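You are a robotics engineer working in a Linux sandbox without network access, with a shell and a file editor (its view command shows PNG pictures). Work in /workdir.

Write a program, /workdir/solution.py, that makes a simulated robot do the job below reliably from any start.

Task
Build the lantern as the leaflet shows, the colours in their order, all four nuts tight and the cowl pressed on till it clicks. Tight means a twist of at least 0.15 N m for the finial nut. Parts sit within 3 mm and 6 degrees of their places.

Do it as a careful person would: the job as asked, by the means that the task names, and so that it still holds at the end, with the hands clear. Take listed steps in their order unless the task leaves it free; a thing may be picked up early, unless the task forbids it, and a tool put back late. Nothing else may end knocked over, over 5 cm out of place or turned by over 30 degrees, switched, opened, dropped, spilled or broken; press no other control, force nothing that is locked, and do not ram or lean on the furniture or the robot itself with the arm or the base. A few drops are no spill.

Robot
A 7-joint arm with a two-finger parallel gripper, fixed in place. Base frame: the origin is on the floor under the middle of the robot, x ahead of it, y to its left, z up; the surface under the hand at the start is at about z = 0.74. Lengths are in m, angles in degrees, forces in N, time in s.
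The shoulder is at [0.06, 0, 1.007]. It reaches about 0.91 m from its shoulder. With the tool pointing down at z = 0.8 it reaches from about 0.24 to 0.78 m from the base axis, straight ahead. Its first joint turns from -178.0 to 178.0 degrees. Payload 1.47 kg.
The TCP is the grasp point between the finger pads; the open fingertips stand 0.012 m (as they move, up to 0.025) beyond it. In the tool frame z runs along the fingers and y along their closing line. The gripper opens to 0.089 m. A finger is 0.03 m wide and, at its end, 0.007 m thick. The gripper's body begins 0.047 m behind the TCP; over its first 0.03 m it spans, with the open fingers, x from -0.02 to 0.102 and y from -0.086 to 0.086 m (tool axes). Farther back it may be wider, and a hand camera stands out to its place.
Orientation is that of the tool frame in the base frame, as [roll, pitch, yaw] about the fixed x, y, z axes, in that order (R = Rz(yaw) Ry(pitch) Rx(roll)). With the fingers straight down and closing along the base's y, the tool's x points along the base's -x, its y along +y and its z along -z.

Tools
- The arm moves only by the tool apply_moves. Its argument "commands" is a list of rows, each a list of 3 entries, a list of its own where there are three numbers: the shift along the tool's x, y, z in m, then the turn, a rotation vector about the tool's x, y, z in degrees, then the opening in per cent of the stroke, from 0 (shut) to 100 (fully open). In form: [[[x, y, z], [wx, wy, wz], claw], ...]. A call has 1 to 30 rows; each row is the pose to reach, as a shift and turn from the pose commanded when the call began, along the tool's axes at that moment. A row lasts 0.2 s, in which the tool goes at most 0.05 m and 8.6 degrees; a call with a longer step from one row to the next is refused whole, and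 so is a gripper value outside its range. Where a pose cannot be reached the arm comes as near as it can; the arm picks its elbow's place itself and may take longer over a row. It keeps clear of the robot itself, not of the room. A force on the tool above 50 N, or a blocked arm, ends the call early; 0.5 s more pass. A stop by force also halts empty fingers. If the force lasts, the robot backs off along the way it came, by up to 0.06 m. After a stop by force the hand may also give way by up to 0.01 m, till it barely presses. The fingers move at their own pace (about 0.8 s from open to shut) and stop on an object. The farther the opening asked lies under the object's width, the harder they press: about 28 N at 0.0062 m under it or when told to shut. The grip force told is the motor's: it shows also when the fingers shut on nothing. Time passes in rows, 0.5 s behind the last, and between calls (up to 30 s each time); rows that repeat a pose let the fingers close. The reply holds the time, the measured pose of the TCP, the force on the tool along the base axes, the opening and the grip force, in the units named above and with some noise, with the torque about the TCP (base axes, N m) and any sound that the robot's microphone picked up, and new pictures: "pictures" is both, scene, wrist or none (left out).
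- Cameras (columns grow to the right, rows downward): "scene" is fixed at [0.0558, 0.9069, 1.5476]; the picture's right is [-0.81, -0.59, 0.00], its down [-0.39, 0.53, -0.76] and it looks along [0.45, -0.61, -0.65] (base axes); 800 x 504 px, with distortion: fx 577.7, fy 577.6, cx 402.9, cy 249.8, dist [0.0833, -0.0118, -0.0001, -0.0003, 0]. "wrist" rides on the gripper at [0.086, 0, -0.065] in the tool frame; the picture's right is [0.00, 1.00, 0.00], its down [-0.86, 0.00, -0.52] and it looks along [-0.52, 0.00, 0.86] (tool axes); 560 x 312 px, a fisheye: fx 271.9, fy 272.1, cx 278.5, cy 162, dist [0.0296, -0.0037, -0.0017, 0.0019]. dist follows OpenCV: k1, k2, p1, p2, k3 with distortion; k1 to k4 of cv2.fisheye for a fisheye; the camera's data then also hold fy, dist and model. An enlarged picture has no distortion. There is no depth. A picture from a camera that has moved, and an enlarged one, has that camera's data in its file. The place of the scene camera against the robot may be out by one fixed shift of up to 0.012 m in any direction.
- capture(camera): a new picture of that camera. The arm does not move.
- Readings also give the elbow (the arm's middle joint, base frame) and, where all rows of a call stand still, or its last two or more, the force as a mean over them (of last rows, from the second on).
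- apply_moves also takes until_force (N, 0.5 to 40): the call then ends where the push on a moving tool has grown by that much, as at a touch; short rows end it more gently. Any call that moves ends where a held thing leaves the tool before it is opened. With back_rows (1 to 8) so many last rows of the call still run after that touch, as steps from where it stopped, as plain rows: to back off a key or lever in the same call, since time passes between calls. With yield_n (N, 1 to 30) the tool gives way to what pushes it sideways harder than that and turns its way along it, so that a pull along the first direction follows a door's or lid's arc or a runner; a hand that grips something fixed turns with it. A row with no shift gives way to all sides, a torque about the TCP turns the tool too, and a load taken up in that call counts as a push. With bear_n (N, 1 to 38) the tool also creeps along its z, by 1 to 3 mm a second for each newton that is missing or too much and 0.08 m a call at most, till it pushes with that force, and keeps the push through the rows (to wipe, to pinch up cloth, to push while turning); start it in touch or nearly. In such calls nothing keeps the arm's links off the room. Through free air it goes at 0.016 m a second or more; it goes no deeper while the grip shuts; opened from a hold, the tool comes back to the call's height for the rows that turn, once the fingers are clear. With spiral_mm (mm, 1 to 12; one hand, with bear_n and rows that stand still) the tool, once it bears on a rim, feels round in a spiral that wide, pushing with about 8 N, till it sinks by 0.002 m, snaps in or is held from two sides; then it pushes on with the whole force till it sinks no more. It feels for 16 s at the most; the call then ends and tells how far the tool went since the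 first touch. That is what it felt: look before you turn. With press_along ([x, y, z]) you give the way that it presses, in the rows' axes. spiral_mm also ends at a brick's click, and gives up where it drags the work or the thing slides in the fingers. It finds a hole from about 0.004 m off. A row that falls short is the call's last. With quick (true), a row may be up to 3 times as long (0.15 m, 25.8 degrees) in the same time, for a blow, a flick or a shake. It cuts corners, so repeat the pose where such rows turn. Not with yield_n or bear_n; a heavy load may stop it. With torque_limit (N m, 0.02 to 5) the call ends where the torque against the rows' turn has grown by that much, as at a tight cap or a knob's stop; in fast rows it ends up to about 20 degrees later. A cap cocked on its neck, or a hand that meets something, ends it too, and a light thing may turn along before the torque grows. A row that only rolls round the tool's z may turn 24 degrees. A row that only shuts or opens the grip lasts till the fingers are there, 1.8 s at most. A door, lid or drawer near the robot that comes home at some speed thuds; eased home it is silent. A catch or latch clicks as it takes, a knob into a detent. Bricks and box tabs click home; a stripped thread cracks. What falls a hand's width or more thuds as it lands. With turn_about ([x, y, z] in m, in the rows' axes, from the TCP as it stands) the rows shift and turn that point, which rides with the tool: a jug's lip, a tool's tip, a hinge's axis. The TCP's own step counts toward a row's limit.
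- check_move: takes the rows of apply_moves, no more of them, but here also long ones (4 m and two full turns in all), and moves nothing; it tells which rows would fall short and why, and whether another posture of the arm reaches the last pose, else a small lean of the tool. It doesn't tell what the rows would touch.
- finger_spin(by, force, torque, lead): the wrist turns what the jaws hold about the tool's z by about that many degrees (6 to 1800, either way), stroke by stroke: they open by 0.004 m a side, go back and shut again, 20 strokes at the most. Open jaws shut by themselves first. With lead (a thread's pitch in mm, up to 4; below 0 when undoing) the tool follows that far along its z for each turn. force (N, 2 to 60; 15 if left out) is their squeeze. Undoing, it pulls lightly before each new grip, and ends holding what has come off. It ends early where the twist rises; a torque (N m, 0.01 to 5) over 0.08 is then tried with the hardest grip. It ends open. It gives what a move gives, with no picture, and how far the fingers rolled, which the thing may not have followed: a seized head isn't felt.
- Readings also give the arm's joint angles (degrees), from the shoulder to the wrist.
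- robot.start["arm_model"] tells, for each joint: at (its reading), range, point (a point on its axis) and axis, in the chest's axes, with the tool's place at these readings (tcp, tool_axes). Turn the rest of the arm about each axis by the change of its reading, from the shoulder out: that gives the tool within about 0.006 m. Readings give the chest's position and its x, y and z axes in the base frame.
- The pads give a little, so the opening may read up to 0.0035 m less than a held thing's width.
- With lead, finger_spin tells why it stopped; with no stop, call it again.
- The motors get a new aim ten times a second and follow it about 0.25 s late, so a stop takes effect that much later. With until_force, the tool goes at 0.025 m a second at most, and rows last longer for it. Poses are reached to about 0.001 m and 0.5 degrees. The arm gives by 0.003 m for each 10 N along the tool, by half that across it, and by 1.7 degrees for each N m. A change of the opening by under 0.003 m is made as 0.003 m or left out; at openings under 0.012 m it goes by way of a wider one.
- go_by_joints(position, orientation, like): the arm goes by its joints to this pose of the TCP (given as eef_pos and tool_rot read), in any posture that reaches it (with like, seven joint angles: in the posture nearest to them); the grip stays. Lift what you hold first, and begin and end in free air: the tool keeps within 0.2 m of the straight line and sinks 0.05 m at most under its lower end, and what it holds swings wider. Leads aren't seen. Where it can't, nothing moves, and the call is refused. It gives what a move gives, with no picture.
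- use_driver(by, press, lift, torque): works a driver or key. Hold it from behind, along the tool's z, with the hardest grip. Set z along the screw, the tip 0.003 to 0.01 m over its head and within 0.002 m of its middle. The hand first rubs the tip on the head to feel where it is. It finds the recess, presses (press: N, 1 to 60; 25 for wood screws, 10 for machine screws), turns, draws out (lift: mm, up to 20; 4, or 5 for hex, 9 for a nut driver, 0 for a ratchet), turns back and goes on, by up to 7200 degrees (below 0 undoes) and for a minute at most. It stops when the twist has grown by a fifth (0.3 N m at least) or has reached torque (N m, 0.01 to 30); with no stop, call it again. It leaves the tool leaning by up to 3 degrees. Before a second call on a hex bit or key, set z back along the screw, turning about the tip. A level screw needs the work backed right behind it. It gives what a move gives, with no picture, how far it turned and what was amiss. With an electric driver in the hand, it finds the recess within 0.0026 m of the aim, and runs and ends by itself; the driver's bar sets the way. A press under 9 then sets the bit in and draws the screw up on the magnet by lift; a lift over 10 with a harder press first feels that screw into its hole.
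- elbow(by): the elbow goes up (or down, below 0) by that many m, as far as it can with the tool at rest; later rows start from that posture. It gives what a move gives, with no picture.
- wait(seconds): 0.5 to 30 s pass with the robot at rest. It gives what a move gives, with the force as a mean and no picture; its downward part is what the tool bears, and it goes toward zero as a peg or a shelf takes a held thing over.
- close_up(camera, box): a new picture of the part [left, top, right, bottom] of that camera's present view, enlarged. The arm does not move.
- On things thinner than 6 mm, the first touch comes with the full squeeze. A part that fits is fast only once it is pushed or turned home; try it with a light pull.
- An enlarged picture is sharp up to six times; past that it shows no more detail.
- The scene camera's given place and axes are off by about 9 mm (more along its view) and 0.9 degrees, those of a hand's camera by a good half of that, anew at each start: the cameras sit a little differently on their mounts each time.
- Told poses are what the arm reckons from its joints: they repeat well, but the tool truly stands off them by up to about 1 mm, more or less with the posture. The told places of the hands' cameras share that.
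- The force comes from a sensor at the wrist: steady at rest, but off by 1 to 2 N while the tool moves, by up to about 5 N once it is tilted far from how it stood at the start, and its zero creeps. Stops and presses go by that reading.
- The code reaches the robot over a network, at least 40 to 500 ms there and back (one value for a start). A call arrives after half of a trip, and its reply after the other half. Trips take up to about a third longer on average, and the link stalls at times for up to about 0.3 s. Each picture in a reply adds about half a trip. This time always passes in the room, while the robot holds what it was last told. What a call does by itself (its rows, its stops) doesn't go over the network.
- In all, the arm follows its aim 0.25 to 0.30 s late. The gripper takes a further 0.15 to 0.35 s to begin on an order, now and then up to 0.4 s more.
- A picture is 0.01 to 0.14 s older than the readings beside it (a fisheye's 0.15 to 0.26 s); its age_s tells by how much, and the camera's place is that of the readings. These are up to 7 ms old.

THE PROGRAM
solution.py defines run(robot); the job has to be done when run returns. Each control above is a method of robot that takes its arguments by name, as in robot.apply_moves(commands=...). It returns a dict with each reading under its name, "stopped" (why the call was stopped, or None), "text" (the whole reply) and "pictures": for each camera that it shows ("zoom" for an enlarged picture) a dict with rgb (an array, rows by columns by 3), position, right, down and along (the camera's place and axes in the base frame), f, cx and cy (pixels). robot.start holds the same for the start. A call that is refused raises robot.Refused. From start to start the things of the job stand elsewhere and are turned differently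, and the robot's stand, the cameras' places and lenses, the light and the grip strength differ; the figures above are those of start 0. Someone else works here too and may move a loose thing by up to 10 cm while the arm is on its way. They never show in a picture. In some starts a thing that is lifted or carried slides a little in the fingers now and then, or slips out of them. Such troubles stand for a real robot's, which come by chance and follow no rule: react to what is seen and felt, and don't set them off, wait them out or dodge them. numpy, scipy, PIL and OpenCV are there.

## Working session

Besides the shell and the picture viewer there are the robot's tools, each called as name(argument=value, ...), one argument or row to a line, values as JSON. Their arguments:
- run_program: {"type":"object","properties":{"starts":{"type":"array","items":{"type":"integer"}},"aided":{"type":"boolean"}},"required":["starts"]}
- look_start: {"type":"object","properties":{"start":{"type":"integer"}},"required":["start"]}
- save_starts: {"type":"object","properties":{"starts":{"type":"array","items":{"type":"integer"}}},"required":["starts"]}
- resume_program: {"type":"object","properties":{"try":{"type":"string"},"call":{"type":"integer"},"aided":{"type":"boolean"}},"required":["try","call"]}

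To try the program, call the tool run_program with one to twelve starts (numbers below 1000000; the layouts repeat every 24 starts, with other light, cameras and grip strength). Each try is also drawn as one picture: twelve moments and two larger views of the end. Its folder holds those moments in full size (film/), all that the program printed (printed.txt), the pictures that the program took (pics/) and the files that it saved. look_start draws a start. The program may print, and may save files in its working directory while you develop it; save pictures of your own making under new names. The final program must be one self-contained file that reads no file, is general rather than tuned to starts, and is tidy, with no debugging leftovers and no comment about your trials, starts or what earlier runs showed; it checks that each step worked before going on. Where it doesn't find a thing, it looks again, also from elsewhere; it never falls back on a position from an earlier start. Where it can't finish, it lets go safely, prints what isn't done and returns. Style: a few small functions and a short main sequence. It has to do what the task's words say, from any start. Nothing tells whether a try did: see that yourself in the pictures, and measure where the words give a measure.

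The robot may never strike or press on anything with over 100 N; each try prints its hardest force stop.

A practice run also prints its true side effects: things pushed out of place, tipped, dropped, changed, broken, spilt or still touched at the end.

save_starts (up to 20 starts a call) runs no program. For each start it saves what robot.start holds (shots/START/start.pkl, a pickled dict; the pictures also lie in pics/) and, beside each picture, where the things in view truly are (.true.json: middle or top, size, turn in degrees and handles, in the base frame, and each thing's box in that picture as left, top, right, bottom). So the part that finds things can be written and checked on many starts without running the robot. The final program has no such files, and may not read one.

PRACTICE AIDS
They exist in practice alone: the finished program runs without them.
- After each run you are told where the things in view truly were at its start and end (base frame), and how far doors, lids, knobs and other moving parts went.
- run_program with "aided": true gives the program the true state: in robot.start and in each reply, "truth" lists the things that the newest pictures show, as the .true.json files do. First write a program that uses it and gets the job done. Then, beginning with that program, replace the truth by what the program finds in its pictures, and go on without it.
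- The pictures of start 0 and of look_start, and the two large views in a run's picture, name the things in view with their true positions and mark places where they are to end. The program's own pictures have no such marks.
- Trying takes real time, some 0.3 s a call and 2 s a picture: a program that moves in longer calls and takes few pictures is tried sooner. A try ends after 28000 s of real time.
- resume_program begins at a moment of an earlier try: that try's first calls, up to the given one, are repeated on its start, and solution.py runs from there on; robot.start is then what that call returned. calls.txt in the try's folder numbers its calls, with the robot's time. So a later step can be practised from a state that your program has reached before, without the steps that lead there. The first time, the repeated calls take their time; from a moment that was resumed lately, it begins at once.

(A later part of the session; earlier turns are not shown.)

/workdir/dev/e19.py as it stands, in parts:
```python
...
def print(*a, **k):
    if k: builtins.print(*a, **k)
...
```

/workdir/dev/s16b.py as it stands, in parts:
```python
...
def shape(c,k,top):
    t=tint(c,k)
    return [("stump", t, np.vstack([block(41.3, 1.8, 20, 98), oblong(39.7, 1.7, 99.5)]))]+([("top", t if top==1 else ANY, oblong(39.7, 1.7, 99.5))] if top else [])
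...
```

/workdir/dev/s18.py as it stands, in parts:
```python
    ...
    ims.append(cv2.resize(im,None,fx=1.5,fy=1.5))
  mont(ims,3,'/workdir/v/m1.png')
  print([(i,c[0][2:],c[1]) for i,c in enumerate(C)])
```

run_program(
  starts=[108,109,110,111,112,113,114,115,116,117,118,119],
)

```text
start 108: the program ran to its end; ended at 1361 s after 300 calls; force stops 0; side effects: none; picture: runs/052_start108/film.png
truly, at the start (base frame, m): candle socket middle [0.535, 0.037, 0.75], turned 12.0 degrees; votive candle middle [0.62, 0.024, 0.767], turned 68.0 degrees; corner post middle [0.734, 0.027, 0.818], turned -78.0 degrees; blue pane middle [0.645, 0.395, 0.802], turned -90.0 degrees; corner post middle [0.747, -0.032, 0.818], turned -78.0 degrees; yellow pane middle [0.545, 0.395, 0.802], turned -90.0 degrees; corner post middle [0.76, -0.09, 0.818], turned -78.0 degrees; red pane middle [0.695, 0.395, 0.802], turned -90.0 degrees; corner post middle [0.773, -0.149, 0.818], turned -78.0 degrees; green pane middle [0.595, 0.395, 0.802], turned -90.0 degrees; lantern roof middle [0.61, 0.599, 0.766], turned -142.0 degrees; finial nut middle [0.49, 0.266, 0.749], turned 131.0 degrees; finial nut middle [0.537, 0.29, 0.749], turned -92.0 degrees; finial nut middle [0.613, -0.092, 0.749], turned 79.0 degrees; finial nut middle [0.714, -0.241, 0.749], turned 162.0 degrees; chimney cowl middle [0.588, -0.222, 0.753], turned 146.0 degrees
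truly, at the end (base frame, m): blue pane middle [0.602, 0.2, 0.809], turned -90.0 degrees; corner post middle [0.698, 0.152, 0.807], turned 0.0 degrees; yellow pane middle [0.65, 0.152, 0.809], turned 180.0 degrees; corner post middle [0.602, 0.248, 0.807], turned -89.0 degrees; corner post middle [0.602, 0.152, 0.807], turned -90.0 degrees; lantern roof middle [0.649, 0.201, 0.885], turned 180.0 degrees; finial nut middle [0.698, 0.248, 0.875], turned 109.0 degrees; finial nut middle [0.698, 0.152, 0.875], turned -129.0 degrees; finial nut middle [0.602, 0.248, 0.875], turned 72.0 degrees; finial nut middle [0.602, 0.152, 0.875], turned 168.0 degrees; chimney cowl middle [0.649, 0.201, 0.915], turned -168.0 degrees; lantern base middle [0.65, 0.2, 0.807], turned -90.0 degrees; slotted block middle [0.62, 0.395, 0.756], turned -90.0 degrees; post block middle [0.754, -0.061, 0.77], turned -78.0 degrees
The lantern is built.

start 109: the program ran to its end; ended at 1356 s after 311 calls; force stops 0; side effects: none; picture: runs/052_start109/film.png
truly, at the start (base frame, m): candle socket middle [0.365, 0.311, 0.75], turned 170.0 degrees; votive candle middle [0.286, 0.035, 0.767], turned -31.0 degrees; corner post middle [0.687, 0.083, 0.818], turned -83.0 degrees; blue pane middle [0.489, 0.432, 0.802], turned -78.0 degrees; corner post middle [0.695, 0.023, 0.818], turned -83.0 degrees; yellow pane middle [0.391, 0.412, 0.802], turned -78.0 degrees; corner post middle [0.703, -0.036, 0.818], turned -83.0 degrees; red pane middle [0.538, 0.443, 0.802], turned -78.0 degrees; corner post middle [0.71, -0.096, 0.818], turned -83.0 degrees; green pane middle [0.44, 0.422, 0.802], turned -78.0 degrees; lantern roof middle [0.595, 0.611, 0.766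], turned 12.0 degrees; finial nut middle [0.511, 0.086, 0.749], turned 125.0 degrees; finial nut middle [0.647, 0.181, 0.749], turned 36.0 degrees; finial nut middle [0.371, 0.114, 0.749], turned -121.0 degrees; finial nut middle [0.495, -0.032, 0.749], turned -141.0 degrees; chimney cowl middle [0.367, 0.04, 0.753], turned 0.0 degrees
truly, at the end (base frame, m): blue pane middle [0.451, 0.2, 0.809], turned -90.0 degrees; corner post middle [0.548, 0.248, 0.807], turned -1.0 degrees; corner post middle [0.452, 0.248, 0.807], turned 0.0 degrees; corner post middle [0.452, 0.152, 0.807], turned -89.0 degrees; green pane middle [0.5, 0.248, 0.809], turned -180.0 degrees; lantern roof middle [0.501, 0.201, 0.885], turned 0.0 degrees; finial nut middle [0.452, 0.248, 0.875], turned 178.0 degrees; finial nut middle [0.452, 0.152, 0.875], turned 28.0 degrees; finial nut middle [0.548, 0.248, 0.875], turned -97.0 degrees; finial nut middle [0.548, 0.152, 0.875], turned -162.0 degrees; chimney cowl middle [0.501, 0.201, 0.915], turned 29.0 degrees; lantern base middle [0.5, 0.2, 0.807], turned -90.0 degrees; slotted block middle [0.464, 0.427, 0.756], turned -78.0 degrees
The lantern is built.

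start 110: the program ran to its end; ended at 1360 s after 285 calls; force stops 0; side effects: none; picture: runs/052_start110/film.png
truly, at the start (base frame, m): candle socket middle [0.333, 0.311, 0.75], turned -143.0 degrees; votive candle middle [0.329, 0.224, 0.767], turned -116.0 degrees; corner post middle [0.691, 0.132, 0.818], turned -89.0 degrees; blue pane middle [0.482, 0.424, 0.802], turned -87.0 degrees; corner post middle [0.692, 0.072, 0.818], turned -89.0 degrees; yellow pane middle [0.382, 0.419, 0.802], turned -87.0 degrees; corner post middle [0.692, 0.012, 0.818], turned -89.0 degrees; red pane middle [0.532, 0.427, 0.802], turned -87.0 degrees; corner post middle [0.693, -0.048, 0.818], turned -89.0 degrees; green pane middle [0.432, 0.421, 0.802], turned -87.0 degrees; lantern roof middle [0.484, 0.658, 0.766], turned -84.0 degrees; finial nut middle [0.625, -0.093, 0.749], turned -17.0 degrees; finial nut middle [0.525, -0.147, 0.749], turned 31.0 degrees; finial nut middle [0.505, -0.062, 0.749], turned 96.0 degrees; finial nut middle [0.426, 0.046, 0.749], turned -179.0 degrees; chimney cowl middle [0.425, -0.086, 0.753], turned -172.0 degrees
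truly, at the end (base frame, m): corner post middle [0.452, 0.203, 0.807], turned -90.0 degrees; blue pane middle [0.453, 0.25, 0.809], turned -90.0 degrees; corner post middle [0.548, 0.298, 0.807], turned -180.0 degrees; corner post middle [0.452, 0.299, 0.807], turned -90.0 degrees; green pane middle [0.501, 0.299, 0.809], turned 180.0 degrees; lantern roof middle [0.5, 0.251, 0.885], turned -90.0 degrees; finial nut middle [0.452, 0.202, 0.875], turned 5.0 degrees; finial nut middle [0.452, 0.298, 0.875], turned 24.0 degrees; finial nut middle [0.548, 0.202, 0.875], turned 105.0 degrees; finial nut middle [0.548, 0.298, 0.875], turned -170.0 degrees; chimney cowl middle [0.5, 0.251, 0.915], turned -128.0 degrees; lantern base middle [0.5, 0.25, 0.807], turned -90.0 degrees; slotted block middle [0.457, 0.423, 0.756], turned -87.0 degrees; post block middle [0.692, 0.042, 0.77], turned -89.0 degrees
The lantern is built.

start 111: the program ran to its end; ended at 1384 s after 313 calls; force stops 0; side effects: none; picture: runs/052_start111/film.png
truly, at the start (base frame, m): candle socket middle [0.408, 0.042, 0.75], turned 159.0 degrees; votive candle middle [0.543, -0.252, 0.767], turned -173.0 degrees; corner post middle [0.639, 0.043, 0.818], turned -93.0 degrees; blue pane middle [0.642, 0.426, 0.802], turned -81.0 degrees; corner post middle [0.635, -0.017, 0.818], turned -93.0 degrees; yellow pane middle [0.543, 0.411, 0.802], turned -81.0 degrees; corner post middle [0.632, -0.077, 0.818], turned -93.0 degrees; red pane middle [0.692, 0.434, 0.802], turned -81.0 degrees; corner post middle [0.629, -0.137, 0.818], turned -93.0 degrees; green pane middle [0.593, 0.418, 0.802], turned -81.0 degrees; lantern roof middle [0.569, 0.598, 0.766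], turned 161.0 degrees; finial nut middle [0.795, -0.108, 0.749], turned -104.0 degrees; finial nut middle [0.685, 0.192, 0.749], turned -167.0 degrees; finial nut middle [0.515, -0.021, 0.749], turned -160.0 degrees; finial nut middle [0.649, -0.206, 0.749], turned 133.0 degrees; chimney cowl middle [0.46, -0.086, 0.753], turned -134.0 degrees
truly, at the end (base frame, m): corner post middle [0.502, 0.248, 0.807], turned -89.0 degrees; blue pane middle [0.503, 0.201, 0.809], turned -90.0 degrees; yellow pane middle [0.551, 0.152, 0.809], turned 180.0 degrees; corner post middle [0.598, 0.152, 0.807], turned 0.0 degrees; corner post middle [0.502, 0.152, 0.807], turned -90.0 degrees; lantern roof middle [0.551, 0.2, 0.885], turned 90.0 degrees; finial nut middle [0.502, 0.152, 0.875], turned -97.0 degrees; finial nut middle [0.502, 0.248, 0.875], turned 172.0 degrees; finial nut middle [0.598, 0.248, 0.875], turned -151.0 degrees; finial nut middle [0.598, 0.152, 0.875], turned 171.0 degrees; chimney cowl middle [0.551, 0.2, 0.915], turned -104.0 degrees; lantern base middle [0.55, 0.2, 0.807], turned -90.0 degrees; slotted block middle [0.618, 0.422, 0.756], turned -81.0 degrees; post block middle [0.634, -0.047, 0.77], turned -93.0 degrees
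The lantern is built.

start 112: the program ran to its end; ended at 1399 s after 301 calls; force stops 0; side effects: none; picture: runs/052_start112/film.png
truly, at the start (base frame, m): candle socket middle [0.716, 0.047, 0.75], turned -44.0 degrees; votive candle middle [0.412, -0.367, 0.767], turned -93.0 degrees; corner post middle [0.665, -0.089, 0.818], turned -89.0 degrees; blue pane middle [0.641, 0.327, 0.802], turned -100.0 degrees; corner post middle [0.666, -0.149, 0.818], turned -89.0 degrees; yellow pane middle [0.542, 0.345, 0.802], turned -100.0 degrees; corner post middle [0.668, -0.209, 0.818], turned -89.0 degrees; red pane middle [0.69, 0.318, 0.802], turned -100.0 degrees; corner post middle [0.669, -0.269, 0.818], turned -89.0 degrees; green pane middle [0.591, 0.336, 0.802], turned -100.0 degrees; lantern roof middle [0.52, 0.513, 0.766], turned -8.0 degrees; finial nut middle [0.548, -0.1, 0.749], turned 133.0 degrees; finial nut middle [0.591, -0.05, 0.749], turned 111.0 degrees; finial nut middle [0.416, 0.175, 0.749], turned -61.0 degrees; finial nut middle [0.755, -0.333, 0.749], turned -34.0 degrees; chimney cowl middle [0.544, -0.183, 0.753], turned -165.0 degrees
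truly, at the end (base frame, m): corner post middle [0.598, 0.148, 0.807], turned 0.0 degrees; blue pane middle [0.503, 0.1, 0.809], turned -90.0 degrees; corner post middle [0.502, 0.148, 0.807], turned 1.0 degrees; corner post middle [0.502, 0.052, 0.807], turned -90.0 degrees; green pane middle [0.551, 0.148, 0.809], turned -180.0 degrees; lantern roof middle [0.55, 0.1, 0.885], turned 0.0 degrees; finial nut middle [0.598, 0.052, 0.875], turned 142.0 degrees; finial nut middle [0.502, 0.148, 0.875], turned 152.0 degrees; finial nut middle [0.598, 0.148, 0.875], turned -95.0 degrees; finial nut middle [0.502, 0.052, 0.875], turned -26.0 degrees; chimney cowl middle [0.55, 0.1, 0.915], turned -135.0 degrees; lantern base middle [0.55, 0.1, 0.807], turned -90.0 degrees; slotted block middle [0.616, 0.332, 0.756], turned -100.0 degrees
The lantern is built.

start 113: the program ran to its end; ended at 1836 s after 517 calls; force stops 0; side effects: none; picture: runs/052_start113/film.png
truly, at the start (base frame, m): candle socket middle [0.406, -0.06, 0.75], turned -9.0 degrees; votive candle middle [0.417, 0.206, 0.767], turned 42.0 degrees; corner post middle [0.692, 0.117, 0.818], turned -113.0 degrees; blue pane middle [0.471, 0.451, 0.802], turned -81.0 degrees; corner post middle [0.669, 0.061, 0.818], turned -113.0 degrees; yellow pane middle [0.372, 0.436, 0.802], turned -81.0 degrees; corner post middle [0.645, 0.006, 0.818], turned -113.0 degrees; red pane middle [0.521, 0.459, 0.802], turned -81.0 degrees; corner post middle [0.622, -0.049, 0.818], turned -113.0 degrees; green pane middle [0.422, 0.444, 0.802], turned -81.0 degrees; lantern roof middle [0.542, 0.681, 0.766], turned 104.0 degrees; finial nut middle [0.676, 0.239, 0.749], turned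 104.0 degrees; finial nut middle [0.369, 0.279, 0.749], turned 115.0 degrees; finial nut middle [0.451, -0.195, 0.749], turned -11.0 degrees; finial nut middle [0.733, -0.187, 0.749], turned -163.0 degrees; chimney cowl middle [0.532, -0.134, 0.753], turned -64.0 degrees
truly, at the end (base frame, m): corner post middle [0.502, 0.202, 0.807], turned -90.0 degrees; blue pane middle [0.503, 0.25, 0.809], turned -90.0 degrees; corner post middle [0.502, 0.298, 0.807], turned -179.0 degrees; corner post middle [0.598, 0.298, 0.807], turned -179.0 degrees; green pane middle [0.55, 0.299, 0.809], turned -180.0 degrees; lantern roof middle [0.55, 0.251, 0.885], turned 0.0 degrees; finial nut middle [0.502, 0.298, 0.875], turned 114.0 degrees; finial nut middle [0.598, 0.298, 0.875], turned -34.0 degrees; finial nut middle [0.598, 0.202, 0.875], turned 7.0 degrees; finial nut middle [0.502, 0.202, 0.875], turned -142.0 degrees; chimney cowl middle [0.55, 0.251, 0.915], turned -18.0 degrees; lantern base middle [0.55, 0.25, 0.807], turned -90.0 degrees; slotted block middle [0.446, 0.448, 0.756], turned -81.0 degrees; post block middle [0.657, 0.034, 0.77], turned -113.0 degrees
Setback with the nut: the nut has been moved
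Setback with the nut: the arm was stopped: stopped in row 17: the held thing left the tool; the commanded pose is now the measured one
Setback with the nut: the arm was stopped: stopped in row 4: the held thing left the tool; the commanded pose is now the measured one
Setback with the nut: the nut has been moved
Setback with the nut: the arm was stopped: stopped in row 11: the held thing left the tool; the commanded pose is now the measured one
Setback with the nut: the arm was stopped: stopped in row 27: the held thing left the tool; the commanded pose is now the measured one
The lantern is built.

start 114: the program ran to its end; ended at 1634 s after 362 calls; force stops 0; side effects: none; picture: runs/052_start114/film.png
truly, at the start (base frame, m): candle socket middle [0.407, 0.152, 0.75], turned -177.0 degrees; votive candle middle [0.438, -0.269, 0.767], turned 115.0 degrees; corner post middle [0.638, 0.039, 0.818], turned -89.0 degrees; blue pane middle [0.673, 0.39, 0.802], turned -103.0 degrees; corner post middle [0.639, -0.021, 0.818], turned -89.0 degrees; yellow pane middle [0.575, 0.412, 0.802], turned -103.0 degrees; corner post middle [0.64, -0.081, 0.818], turned -89.0 degrees; red pane middle [0.722, 0.379, 0.802], turned -103.0 degrees; corner post middle [0.641, -0.141, 0.818], turned -89.0 degrees; green pane middle [0.624, 0.401, 0.802], turned -103.0 degrees; lantern roof middle [0.591, 0.592, 0.766], turned 118.0 degrees; finial nut middle [0.672, 0.132, 0.749], turned -159.0 degrees; finial nut middle [0.498, 0.044, 0.749], turned -163.0 degrees; finial nut middle [0.425, -0.061, 0.749], turned 34.0 degrees; finial nut middle [0.754, -0.079, 0.749], turned -44.0 degrees; chimney cowl middle [0.448, -0.121, 0.753], turned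 114.0 degrees
truly, at the end (base frame, m): corner post middle [0.598, 0.248, 0.807], turned 180.0 degrees; blue pane middle [0.503, 0.201, 0.809], turned -90.0 degrees; corner post middle [0.502, 0.248, 0.807], turned 1.0 degrees; corner post middle [0.502, 0.152, 0.807], turned -91.0 degrees; green pane middle [0.55, 0.248, 0.809], turned 180.0 degrees; lantern roof middle [0.55, 0.2, 0.885], turned 180.0 degrees; finial nut middle [0.502, 0.248, 0.875], turned -131.0 degrees; finial nut middle [0.598, 0.152, 0.875], turned -173.0 degrees; finial nut middle [0.598, 0.248, 0.875], turned 43.0 degrees; finial nut middle [0.502, 0.152, 0.875], turned -52.0 degrees; chimney cowl middle [0.55, 0.2, 0.915], turned 144.0 degrees; lantern base middle [0.55, 0.2, 0.807], turned -90.0 degrees; slotted block middle [0.648, 0.395, 0.756], turned -103.0 degrees; post block middle [0.639, -0.051, 0.77], turned -89.0 degrees
Setback with the roof: the roof has been moved
Setback with the nut: the arm was stopped: stopped in row 3: the held thing left the tool; the commanded pose is now the measured one
The lantern is built.

start 115: the program ran to its end; ended at 1509 s after 333 calls; force stops 0; side effects: none; picture: runs/052_start115/film.png
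truly, at the start (base frame, m): candle socket middle [0.364, 0.28, 0.75], turned -35.0 degrees; votive candle middle [0.413, 0.04, 0.767], turned -161.0 degrees; corner post middle [0.614, 0.113, 0.818], turned -102.0 degrees; blue pane middle [0.508, 0.439, 0.802], turned -76.0 degrees; corner post middle [0.602, 0.054, 0.818], turned -102.0 degrees; yellow pane middle [0.411, 0.414, 0.802], turned -76.0 degrees; corner post middle [0.59, -0.004, 0.818], turned -102.0 degrees; red pane middle [0.557, 0.451, 0.802], turned -76.0 degrees; corner post middle [0.578, -0.063, 0.818], turned -102.0 degrees; green pane middle [0.46, 0.427, 0.802], turned -76.0 degrees; lantern roof middle [0.495, 0.627, 0.766], turned -100.0 degrees; finial nut middle [0.312, -0.033, 0.749], turned 127.0 degrees; finial nut middle [0.623, 0.191, 0.749], turned -100.0 degrees; finial nut middle [0.532, -0.178, 0.749], turned 47.0 degrees; finial nut middle [0.692, -0.201, 0.749], turned 1.0 degrees; chimney cowl middle [0.444, -0.138, 0.753], turned 165.0 degrees
truly, at the end (base frame, m): corner post middle [0.452, 0.202, 0.807], turned -90.0 degrees; blue pane middle [0.453, 0.25, 0.809], turned -90.0 degrees; corner post middle [0.452, 0.298, 0.807], turned 180.0 degrees; yellow pane middle [0.501, 0.202, 0.809], turned -180.0 degrees; corner post middle [0.548, 0.202, 0.807], turned 180.0 degrees; lantern roof middle [0.5, 0.249, 0.885], turned -90.0 degrees; finial nut middle [0.548, 0.298, 0.875], turned 151.0 degrees; finial nut middle [0.452, 0.298, 0.875], turned -107.0 degrees; finial nut middle [0.548, 0.202, 0.875], turned 63.0 degrees; finial nut middle [0.452, 0.202, 0.875], turned 38.0 degrees; chimney cowl middle [0.5, 0.249, 0.915], turned -150.0 degrees; lantern base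 middle [0.5, 0.25, 0.807], turned -90.0 degrees; slotted block middle [0.484, 0.433, 0.756], turned -76.0 degrees; post block middle [0.596, 0.025, 0.77], turned -102.0 degrees
Setback with the nut: the arm was stopped: stopped in row 22: the held thing left the tool; the commanded pose is now the measured one
The lantern is built.

start 116: the program ran to its end; ended at 824 s after 448 calls; force stops 0; side effects: none; picture: runs/052_start116/film.png
truly, at the start (base frame, m): candle socket middle [0.827, -0.072, 0.75], turned 79.0 degrees; votive candle middle [0.468, 0.04, 0.767], turned -96.0 degrees; corner post middle [0.611, -0.057, 0.818], turned -82.0 degrees; blue pane middle [0.634, 0.313, 0.802], turned -85.0 degrees; corner post middle [0.619, -0.117, 0.818], turned -82.0 degrees; yellow pane middle [0.534, 0.305, 0.802], turned -85.0 degrees; corner post middle [0.627, -0.176, 0.818], turned -82.0 degrees; red pane middle [0.684, 0.317, 0.802], turned -85.0 degrees; corner post middle [0.635, -0.236, 0.818], turned -82.0 degrees; green pane middle [0.584, 0.309, 0.802], turned -85.0 degrees; lantern roof middle [0.637, 0.525, 0.766], turned -54.0 degrees; finial nut middle [0.743, 0.135, 0.749], turned -17.0 degrees; finial nut middle [0.466, -0.075, 0.749], turned -39.0 degrees; finial nut middle [0.525, -0.101, 0.749], turned 5.0 degrees; finial nut middle [0.507, -0.354, 0.749], turned 82.0 degrees; chimney cowl middle [0.441, -0.339, 0.753], turned -9.0 degrees
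truly, at the end (base frame, m): candle socket middle [0.596, 0.1, 0.764], turned 94.0 degrees; votive candle middle [0.596, 0.099, 0.785], turned -78.0 degrees; corner post middle [0.641, 0.149, 0.807], turned 4.0 degrees; blue pane middle [0.634, 0.313, 0.802], turned -85.0 degrees; corner post middle [0.646, 0.054, 0.807], turned 3.0 degrees; yellow pane middle [0.534, 0.305, 0.802], turned -85.0 degrees; corner post middle [0.631, -0.168, 0.804], turned -125.0 degrees; red pane middle [0.684, 0.317, 0.802], turned -85.0 degrees; corner post middle [0.631, -0.222, 0.844], turned -98.0 degrees; green pane middle [0.584, 0.309, 0.802], turned -85.0 degrees; lantern roof middle [0.637, 0.525, 0.766], turned -54.0 degrees; finial nut middle [0.743, 0.135, 0.749], turned -17.0 degrees; finial nut middle [0.466, -0.075, 0.749], turned -39.0 degrees; finial nut middle [0.525, -0.101, 0.749], turned 5.0 degrees; finial nut middle [0.507, -0.354, 0.749], turned 82.0 degrees; chimney cowl middle [0.441, -0.339, 0.753], turned -9.0 degrees
Setback with the post: the post does not go into its seat
Setback with the post: the post is not where it was seen
Setback with the post: the post is not where it was seen
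Setback with the post: the post does not go into its seat
Setback with the post: the post is not where it was seen
Setback with the post: the post is not where it was seen
Setback with the post: the post is not where it was seen
Setback with the post: the post is not where it was seen
Setback with the post: the post is not where it was seen
Setback with the post: the post is not where it was seen
Stopped: the post could not be fitted. Not fitted: post, post, green pane, red pane, yellow pane, blue pane, roof, nut, nut, nut, nut, cowl

start 117: the program ran to its end; ended at 1520 s after 366 calls; force stops 0; side effects: none; picture: runs/052_start117/film.png
truly, at the start (base frame, m): candle socket middle [0.203, 0.702, 0.75], turned -82.0 degrees; votive candle middle [0.462, 0.433, 0.767], turned -70.0 degrees; corner post middle [0.427, 0.55, 0.818], turned 6.0 degrees; blue pane middle [0.014, 0.595, 0.802], turned -9.0 degrees; corner post middle [0.487, 0.555, 0.818], turned 6.0 degrees; yellow pane middle [-0.001, 0.496, 0.802], turned -9.0 degrees; corner post middle [0.547, 0.561, 0.818], turned 6.0 degrees; red pane middle [0.022, 0.644, 0.802], turned -9.0 degrees; corner post middle [0.606, 0.567, 0.818], turned 6.0 degrees; green pane middle [0.006, 0.546, 0.802], turned -9.0 degrees; lantern roof middle [-0.215, 0.51, 0.766], turned 58.0 degrees; finial nut middle [0.481, 0.692, 0.749], turned -66.0 degrees; finial nut middle [0.391, 0.383, 0.749], turned -99.0 degrees; finial nut middle [0.317, 0.421, 0.749], turned 98.0 degrees; finial nut middle [0.534, 0.345, 0.749], turned -31.0 degrees; chimney cowl middle [0.239, 0.361, 0.753], turned -29.0 degrees
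truly, at the end (base frame, m): blue pane middle [0.2, 0.453, 0.809], turned 180.0 degrees; corner post middle [0.247, 0.548, 0.807], turned 90.0 degrees; yellow pane middle [0.247, 0.5, 0.809], turned -90.0 degrees; corner post middle [0.151, 0.452, 0.807], turned 91.0 degrees; corner post middle [0.247, 0.452, 0.807], turned 89.0 degrees; lantern roof middle [0.2, 0.501, 0.885], turned 0.0 degrees; finial nut middle [0.248, 0.452, 0.875], turned -45.0 degrees; finial nut middle [0.152, 0.548, 0.875], turned -84.0 degrees; finial nut middle [0.248, 0.548, 0.875], turned 132.0 degrees; finial nut middle [0.152, 0.452, 0.875], turned -7.0 degrees; chimney cowl middle [0.2, 0.501, 0.915], turned 91.0 degrees; lantern base middle [0.2, 0.5, 0.807], turned 0.0 degrees; slotted block middle [0.01, 0.57, 0.756], turned -9.0 degrees
Setback with the nut: the nut has been moved
The lantern is built.

start 118: the program ran to its end; ended at 1396 s after 312 calls; force stops 0; side effects: none; picture: runs/052_start118/film.png
truly, at the start (base frame, m): candle socket middle [0.437, 0.022, 0.75], turned -81.0 degrees; votive candle middle [0.461, 0.141, 0.767], turned -157.0 degrees; corner post middle [0.763, 0.032, 0.818], turned -86.0 degrees; blue pane middle [0.65, 0.313, 0.802], turned -103.0 degrees; corner post middle [0.767, -0.028, 0.818], turned -86.0 degrees; yellow pane middle [0.553, 0.336, 0.802], turned -103.0 degrees; corner post middle [0.772, -0.088, 0.818], turned -86.0 degrees; red pane middle [0.699, 0.302, 0.802], turned -103.0 degrees; corner post middle [0.776, -0.148, 0.818], turned -86.0 degrees; green pane middle [0.602, 0.325, 0.802], turned -103.0 degrees; lantern roof middle [0.693, 0.539, 0.766], turned 100.0 degrees; finial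 nut middle [0.478, -0.132, 0.749], turned -99.0 degrees; finial nut middle [0.553, 0.021, 0.749], turned -173.0 degrees; finial nut middle [0.641, -0.199, 0.749], turned 178.0 degrees; finial nut middle [0.551, -0.272, 0.749], turned -53.0 degrees; chimney cowl middle [0.662, -0.125, 0.753], turned -66.0 degrees
truly, at the end (base frame, m): corner post middle [0.648, 0.102, 0.807], turned -91.0 degrees; blue pane middle [0.552, 0.151, 0.809], turned -90.0 degrees; yellow pane middle [0.6, 0.102, 0.809], turned 180.0 degrees; corner post middle [0.552, 0.198, 0.807], turned -89.0 degrees; corner post middle [0.552, 0.102, 0.807], turned -91.0 degrees; lantern roof middle [0.6, 0.15, 0.885], turned 0.0 degrees; finial nut middle [0.648, 0.198, 0.875], turned -89.0 degrees; finial nut middle [0.648, 0.102, 0.875], turned -96.0 degrees; finial nut middle [0.552, 0.102, 0.875], turned -174.0 degrees; finial nut middle [0.552, 0.198, 0.875], turned -44.0 degrees; chimney cowl middle [0.6, 0.15, 0.915], turned -35.0 degrees; lantern base middle [0.6, 0.15, 0.807], turned -90.0 degrees; slotted block middle [0.626, 0.319, 0.756], turned -103.0 degrees; post block middle [0.769, -0.058, 0.77], turned -86.0 degrees
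The lantern is built.

start 119: the program ran to its end; ended at 1548 s after 361 calls; force stops 0; side effects: none; picture: runs/052_start119/film.png
truly, at the start (base frame, m): candle socket middle [0.376, 0.048, 0.75], turned 151.0 degrees; votive candle middle [0.389, -0.059, 0.767], turned -72.0 degrees; corner post middle [0.686, 0.062, 0.818], turned -92.0 degrees; blue pane middle [0.645, 0.316, 0.802], turned -85.0 degrees; corner post middle [0.684, 0.002, 0.818], turned -92.0 degrees; yellow pane middle [0.546, 0.306, 0.802], turned -85.0 degrees; corner post middle [0.681, -0.058, 0.818], turned -92.0 degrees; red pane middle [0.695, 0.32, 0.802], turned -85.0 degrees; corner post middle [0.679, -0.118, 0.818], turned -92.0 degrees; green pane middle [0.595, 0.311, 0.802], turned -85.0 degrees; lantern roof middle [0.453, 0.518, 0.766], turned -28.0 degrees; finial nut middle [0.425, 0.131, 0.749], turned 53.0 degrees; finial nut middle [0.363, 0.141, 0.749], turned 93.0 degrees; finial nut middle [0.6, -0.287, 0.749], turned 91.0 degrees; finial nut middle [0.559, 0.02, 0.749], turned 75.0 degrees; chimney cowl middle [0.536, -0.108, 0.753], turned 164.0 degrees
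truly, at the end (base frame, m): corner post middle [0.502, 0.198, 0.807], turned -90.0 degrees; blue pane middle [0.503, 0.151, 0.809], turned -90.0 degrees; corner post middle [0.598, 0.198, 0.807], turned -180.0 degrees; corner post middle [0.502, 0.102, 0.807], turned -90.0 degrees; green pane middle [0.551, 0.198, 0.809], turned -180.0 degrees; lantern roof middle [0.55, 0.15, 0.885], turned -90.0 degrees; finial nut middle [0.598, 0.102, 0.875], turned -117.0 degrees; finial nut middle [0.598, 0.198, 0.875], turned 58.0 degrees; finial nut middle [0.502, 0.102, 0.875], turned 114.0 degrees; finial nut middle [0.502, 0.198, 0.875], turned 143.0 degrees; chimney cowl middle [0.55, 0.15, 0.915], turned -165.0 degrees; lantern base middle [0.55, 0.15, 0.807], turned -90.0 degrees; slotted block middle [0.62, 0.313, 0.756], turned -84.0 degrees; post block middle [0.682, -0.028, 0.77], turned -92.0 degrees
Setback with the socket: the socket has been moved
The lantern is built.
```

View /workdir/runs/052_start116/film.png

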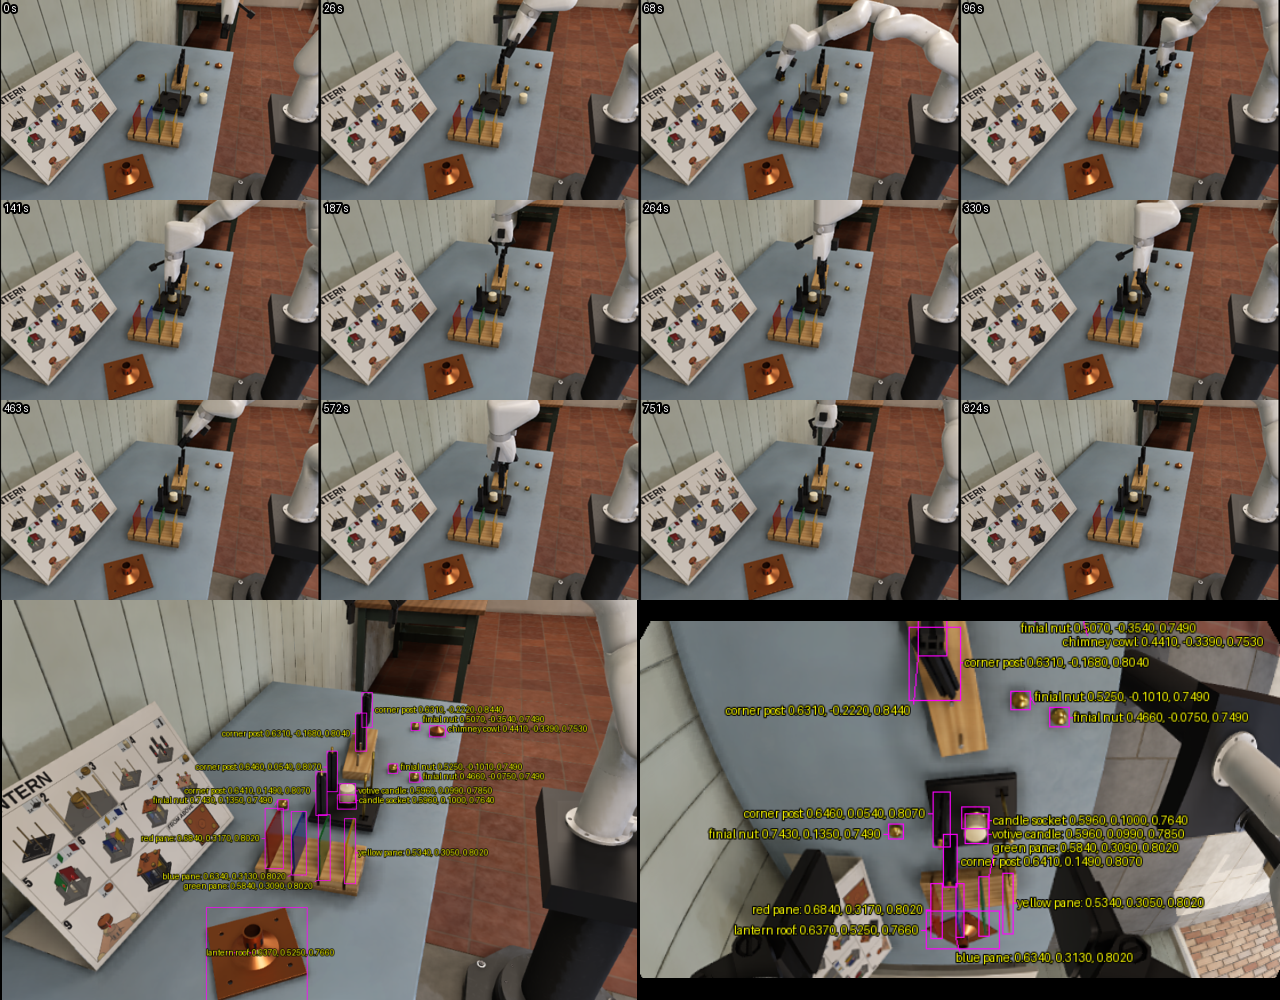

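```bash
cd /workdir/runs/052_start116; ls; ls pics | wc -l; sed -n 1,200p calls.txt | awk '{printf "%s:%s:%s ", $1,$2,substr($4,1,5)}'; ls pics | grep png | tr '\n' ' '
```

```text
calls.txt
film
film.png
pics
printed.txt
solution.py
290
1:0.8:apply 2:2.7:apply 3:7.4:apply 4:7.5:captu 5:9.5:apply 6:9.6:captu 7:11.6:apply 8:11.7:captu 9:13.6:apply 10:13.8:captu 11:15.8:apply 12:15.9:captu 13:17.8:apply 14:18.0:captu 15:19.9:apply 16:20.1:captu 17:22.0:apply 18:22.1:captu 19:26.0:apply 20:26.1:close 21:28.1:apply 22:28.2:close 23:30.8:apply 24:30.9:close 25:34.5:apply 26:34.6:close 27:36.9:apply 28:37.1:close 29:40.6:apply 30:40.8:close 31:43.3:apply 32:43.5:close 33:47.2:apply 34:47.4:close 35:55.9:apply 36:58.4:apply 37:58.5:close 38:62.9:apply 39:63.0:close 40:65.8:apply 41:68.2:apply 42:69.5:apply 43:77.2:apply 44:79.6:apply 45:80.9:apply 46:82.4:apply 47:86.3:apply 48:86.4:close 49:90.7:apply 50:90.8:close 51:93.8:apply 52:96.2:apply 53:97.5:apply 54:104.5:apply 55:105.8:apply 56:107.9:apply 57:109.3:apply 58:110.6:apply 59:112.0:apply 60:116.7:apply 61:116.8:close 62:121.0:apply 63:121.1:close 64:124.3:apply 65:126.7:apply 66:128.0:apply 67:133.0:apply 68:134.3:apply 69:137.5:apply 70:138.9:apply 71:140.5:apply 72:144.2:apply 73:144.4:close 74:150.1:apply 75:150.2:close 76:154.0:apply 77:155.8:apply 78:157.7:apply 79:162.7:apply 80:164.0:apply 81:169.1:apply 82:173.7:apply 83:175.0:apply 84:176.9:apply 85:181.6:apply 86:181.7:close 87:186.9:apply 88:187.1:close 89:190.9:apply 90:192.8:apply 91:194.6:apply 92:199.6:apply 93:200.9:apply 94:206.0:apply 95:210.7:apply 96:212.0:apply 97:213.9:apply 98:218.5:apply 99:218.7:close 100:223.8:apply 101:223.9:close 102:227.7:apply 103:229.4:apply 104:231.2:apply 105:236.2:apply 106:237.5:apply 107:240.5:apply 108:242.1:apply 109:243.9:apply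 110:244.1:close 111:245.4:apply 112:248.4:apply 113:249.9:apply 114:251.9:apply 115:252.0:close 116:253.4:apply 117:256.4:apply 118:257.9:apply 119:259.8:apply 120:259.9:close 121:261.3:apply 122:264.4:apply 123:265.8:apply 124:267.7:apply 125:267.9:close 126:269.2:apply 127:272.3:apply 128:273.8:apply 129:275.6:apply 130:276.0:close 131:277.4:apply 132:280.4:apply 133:282.0:apply 134:283.9:apply 135:284.1:close 136:285.5:apply 137:288.5:apply 138:290.0:apply 139:291.9:apply 140:292.1:close 141:293.5:apply 142:296.5:apply 143:298.0:apply 144:299.9:apply 145:300.1:close 146:301.4:apply 147:305.8:apply 148:308.3:apply 149:311.0:apply 150:311.1:close 151:312.5:apply 152:317.6:apply 153:318.8:apply 154:320.5:apply 155:323.4:apply 156:323.5:close 157:324.9:apply 158:330.0:apply 159:331.2:apply 160:332.6:apply 161:335.4:apply 162:335.5:close 163:336.9:apply 164:342.0:apply 165:343.5:apply 166:346.0:apply 167:346.2:close 168:348.1:apply 169:353.0:apply 170:358.1:apply 171:359.6:apply 172:361.4:apply 173:362.8:apply 174:365.4:apply 175:368.1:apply 176:368.2:captu 177:370.2:apply 178:370.3:captu 179:372.3:apply 180:372.4:captu 181:374.4:apply 182:374.5:captu 183:376.4:apply 184:376.6:captu 185:378.5:apply 186:378.6:captu 187:380.6:apply 188:380.7:captu 189:382.7:apply 190:382.8:captu 191:392.1:apply 192:392.2:close 193:397.4:apply 194:397.6:close 195:399.5:apply 196:401.4:apply 197:404.7:apply 198:404.9:captu 199:406.8:apply 200:406.9:captu 000_scene.png 000_wrist.png 005_wrist.png 007_wrist.png 009_wrist.png 012_wrist.png 014_wrist.png 016_wrist.png 019_wrist.png 021_wrist.png 024_zoom.png 026_zoom.png 028_zoom.png 031_zoom.png 033_zoom.png 036_zoom.png 038_zoom.png 041_zoom.png 045_zoom.png 048_zoom.png 060_zoom.png 063_zoom.png 078_zoom.png 080_zoom.png 093_zoom.png 096_zoom.png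 109_zoom.png 112_zoom.png 125_zoom.png 128_zoom.png 138_zoom.png 144_zoom.png 149_zoom.png 155_zoom.png 160_zoom.png 166_zoom.png 171_zoom.png 177_zoom.png 182_zoom.png 189_zoom.png 196_zoom.png 201_zoom.png 212_wrist.png 214_wrist.png 216_wrist.png 218_wrist.png 220_wrist.png 222_wrist.png 224_wrist.png 226_wrist.png 229_zoom.png 231_zoom.png 235_wrist.png 237_wrist.png 239_wrist.png 241_wrist.png 244_wrist.png 246_wrist.png 248_wrist.png 250_wrist.png 252_zoom.png 254_zoom.png 259_wrist.png 261_wrist.png 263_wrist.png 265_wrist.png 267_wrist.png 269_wrist.png 271_wrist.png 273_wrist.png 277_zoom.png 279_zoom.png 281_zoom.png 292_zoom.png 297_zoom.png 303_zoom.png 308_zoom.png 313_zoom.png 318_zoom.png 324_zoom.png 329_zoom.png 334_zoom.png 339_zoom.png 345_zoom.png 350_zoom.png 361_wrist.png 363_wrist.png 365_wrist.png 367_wrist.png 369_wrist.png 371_wrist.png 373_wrist.png 375_wrist.png 377_zoom.png 380_zoom.png 384_wrist.png 386_wrist.png 388_wrist.png 390_wrist.png 392_wrist.png 394_wrist.png 396_wrist.png 398_wrist.png 400_zoom.png 403_zoom.png 409_wrist.png 411_wrist.png 413_wrist.png 415_wrist.png 417_wrist.png 419_wrist.png 421_wrist.png 423_wrist.png 425_zoom.png 428_zoom.png 432_wrist.png 434_wrist.png 436_wrist.png 438_wrist.png 440_wrist.png 442_wrist.png 444_wrist.png 446_wrist.png 448_zoom.png 450_zoom.png 455_wrist.png 457_wrist.png 459_wrist.png 461_wrist.png 463_wrist.png 465_wrist.png 467_wrist.png 469_wrist.png 471_zoom.png 473_zoom.png 478_wrist.png 480_wrist.png 482_wrist.png 484_wrist.png 486_wrist.png 488_wrist.png 490_wrist.png 492_wrist.png 494_zoom.png 496_zoom.png 
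```

```bash
cd /workdir && python - <<'E'
import cv2, glob, numpy as np
fs=sorted(glob.glob('runs/052_start116/film/*.png'))
t=[]
for f in fs:
    im=cv2.imread(f); 
    if not t: print(im.shape)
    h,w=im.shape[:2]; s=w/320
    c=im[int(70*s):int(125*s),int(145*s):int(200*s)]
    c=cv2.resize(c,(412,412),interpolation=cv2.INTER_CUBIC)
    c=(255*(c/255.)**0.6).astype(np.uint8)
    for k in range(0,412,50): 
        c[k,::4]=(0,255,255); c[::4,k]=(0,255,255)
    cv2.putText(c,f.split('/')[-1],(5,20),0,0.7,(0,0,255),2); t.append(c)
cv2.imwrite('v/m1.png',np.vstack([np.hstack(t[i*4:i*4+4]) for i in range(3)]))
E
```

```text
(400, 640, 3)
```

View /workdir/v/m1.png

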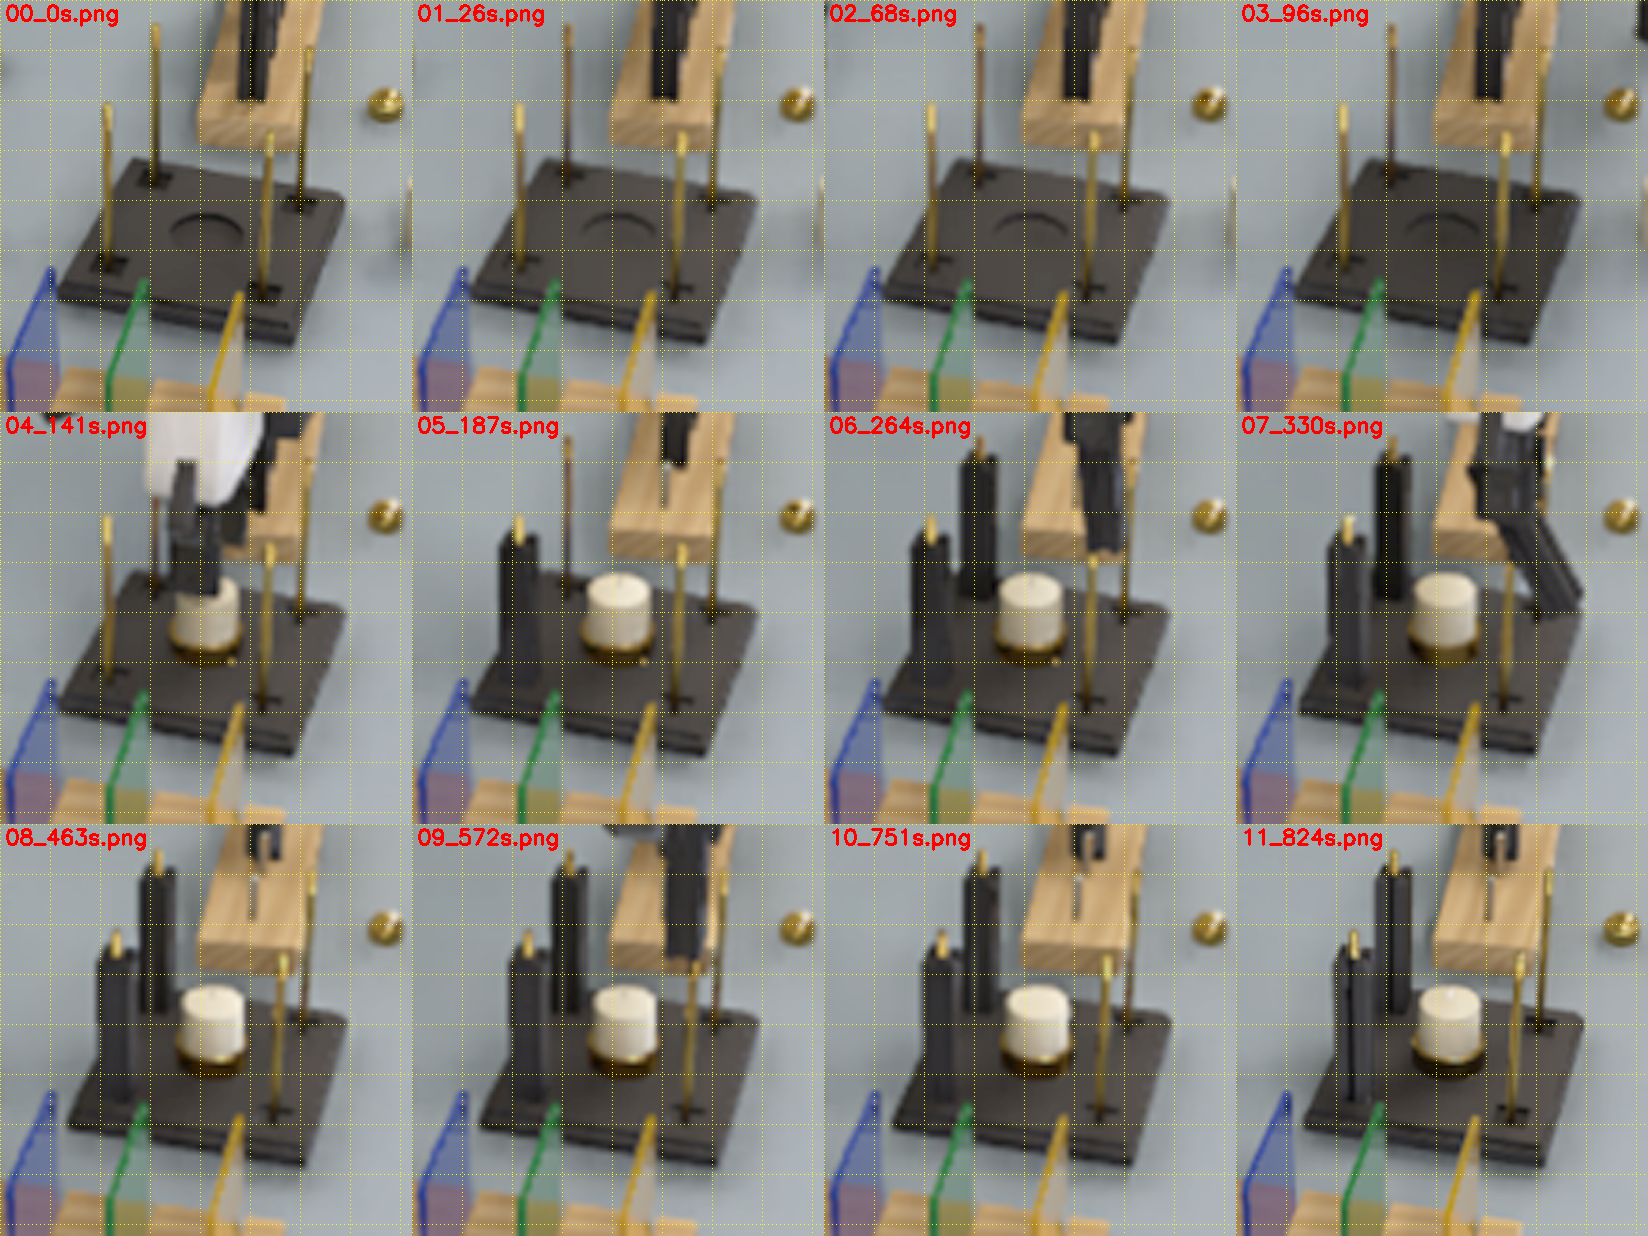

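```bash
cd /workdir && python - <<'E'
import cv2, glob, numpy as np
t=[]
for n in (109,112,125,128,138,144,149,155,160,166,171,177,182,189,196,201):
    im=cv2.imread('runs/052_start116/pics/%03d_zoom.png'%n)
    s=400/max(im.shape[:2]); im=cv2.resize(im,None,fx=s,fy=s,interpolation=cv2.INTER_AREA)
    c=np.zeros((400,400,3),np.uint8); c[:im.shape[0],:im.shape[1]]=im
    c=(255*(c/255.)**0.55).astype(np.uint8)
    cv2.putText(c,str(n),(5,20),0,0.7,(0,0,255),2); t.append(c)
cv2.imwrite('v/m1.png',np.vstack([np.hstack(t[i*4:i*4+4]) for i in range(4)]))
E
cat runs/052_start116/pics/138_zoom.json | head -c 600
```

```text
{"position": [0.6404, 0.1482, 1.0717], "right": [-0.0023, -1.0, -0.0031], "down": [-0.858, 0.0004, 0.5137], "along": [-0.5137, 0.0039, -0.858], "f": 648.3, "cx": 340.1, "cy": 159.1, "age_s": 0.211}
```

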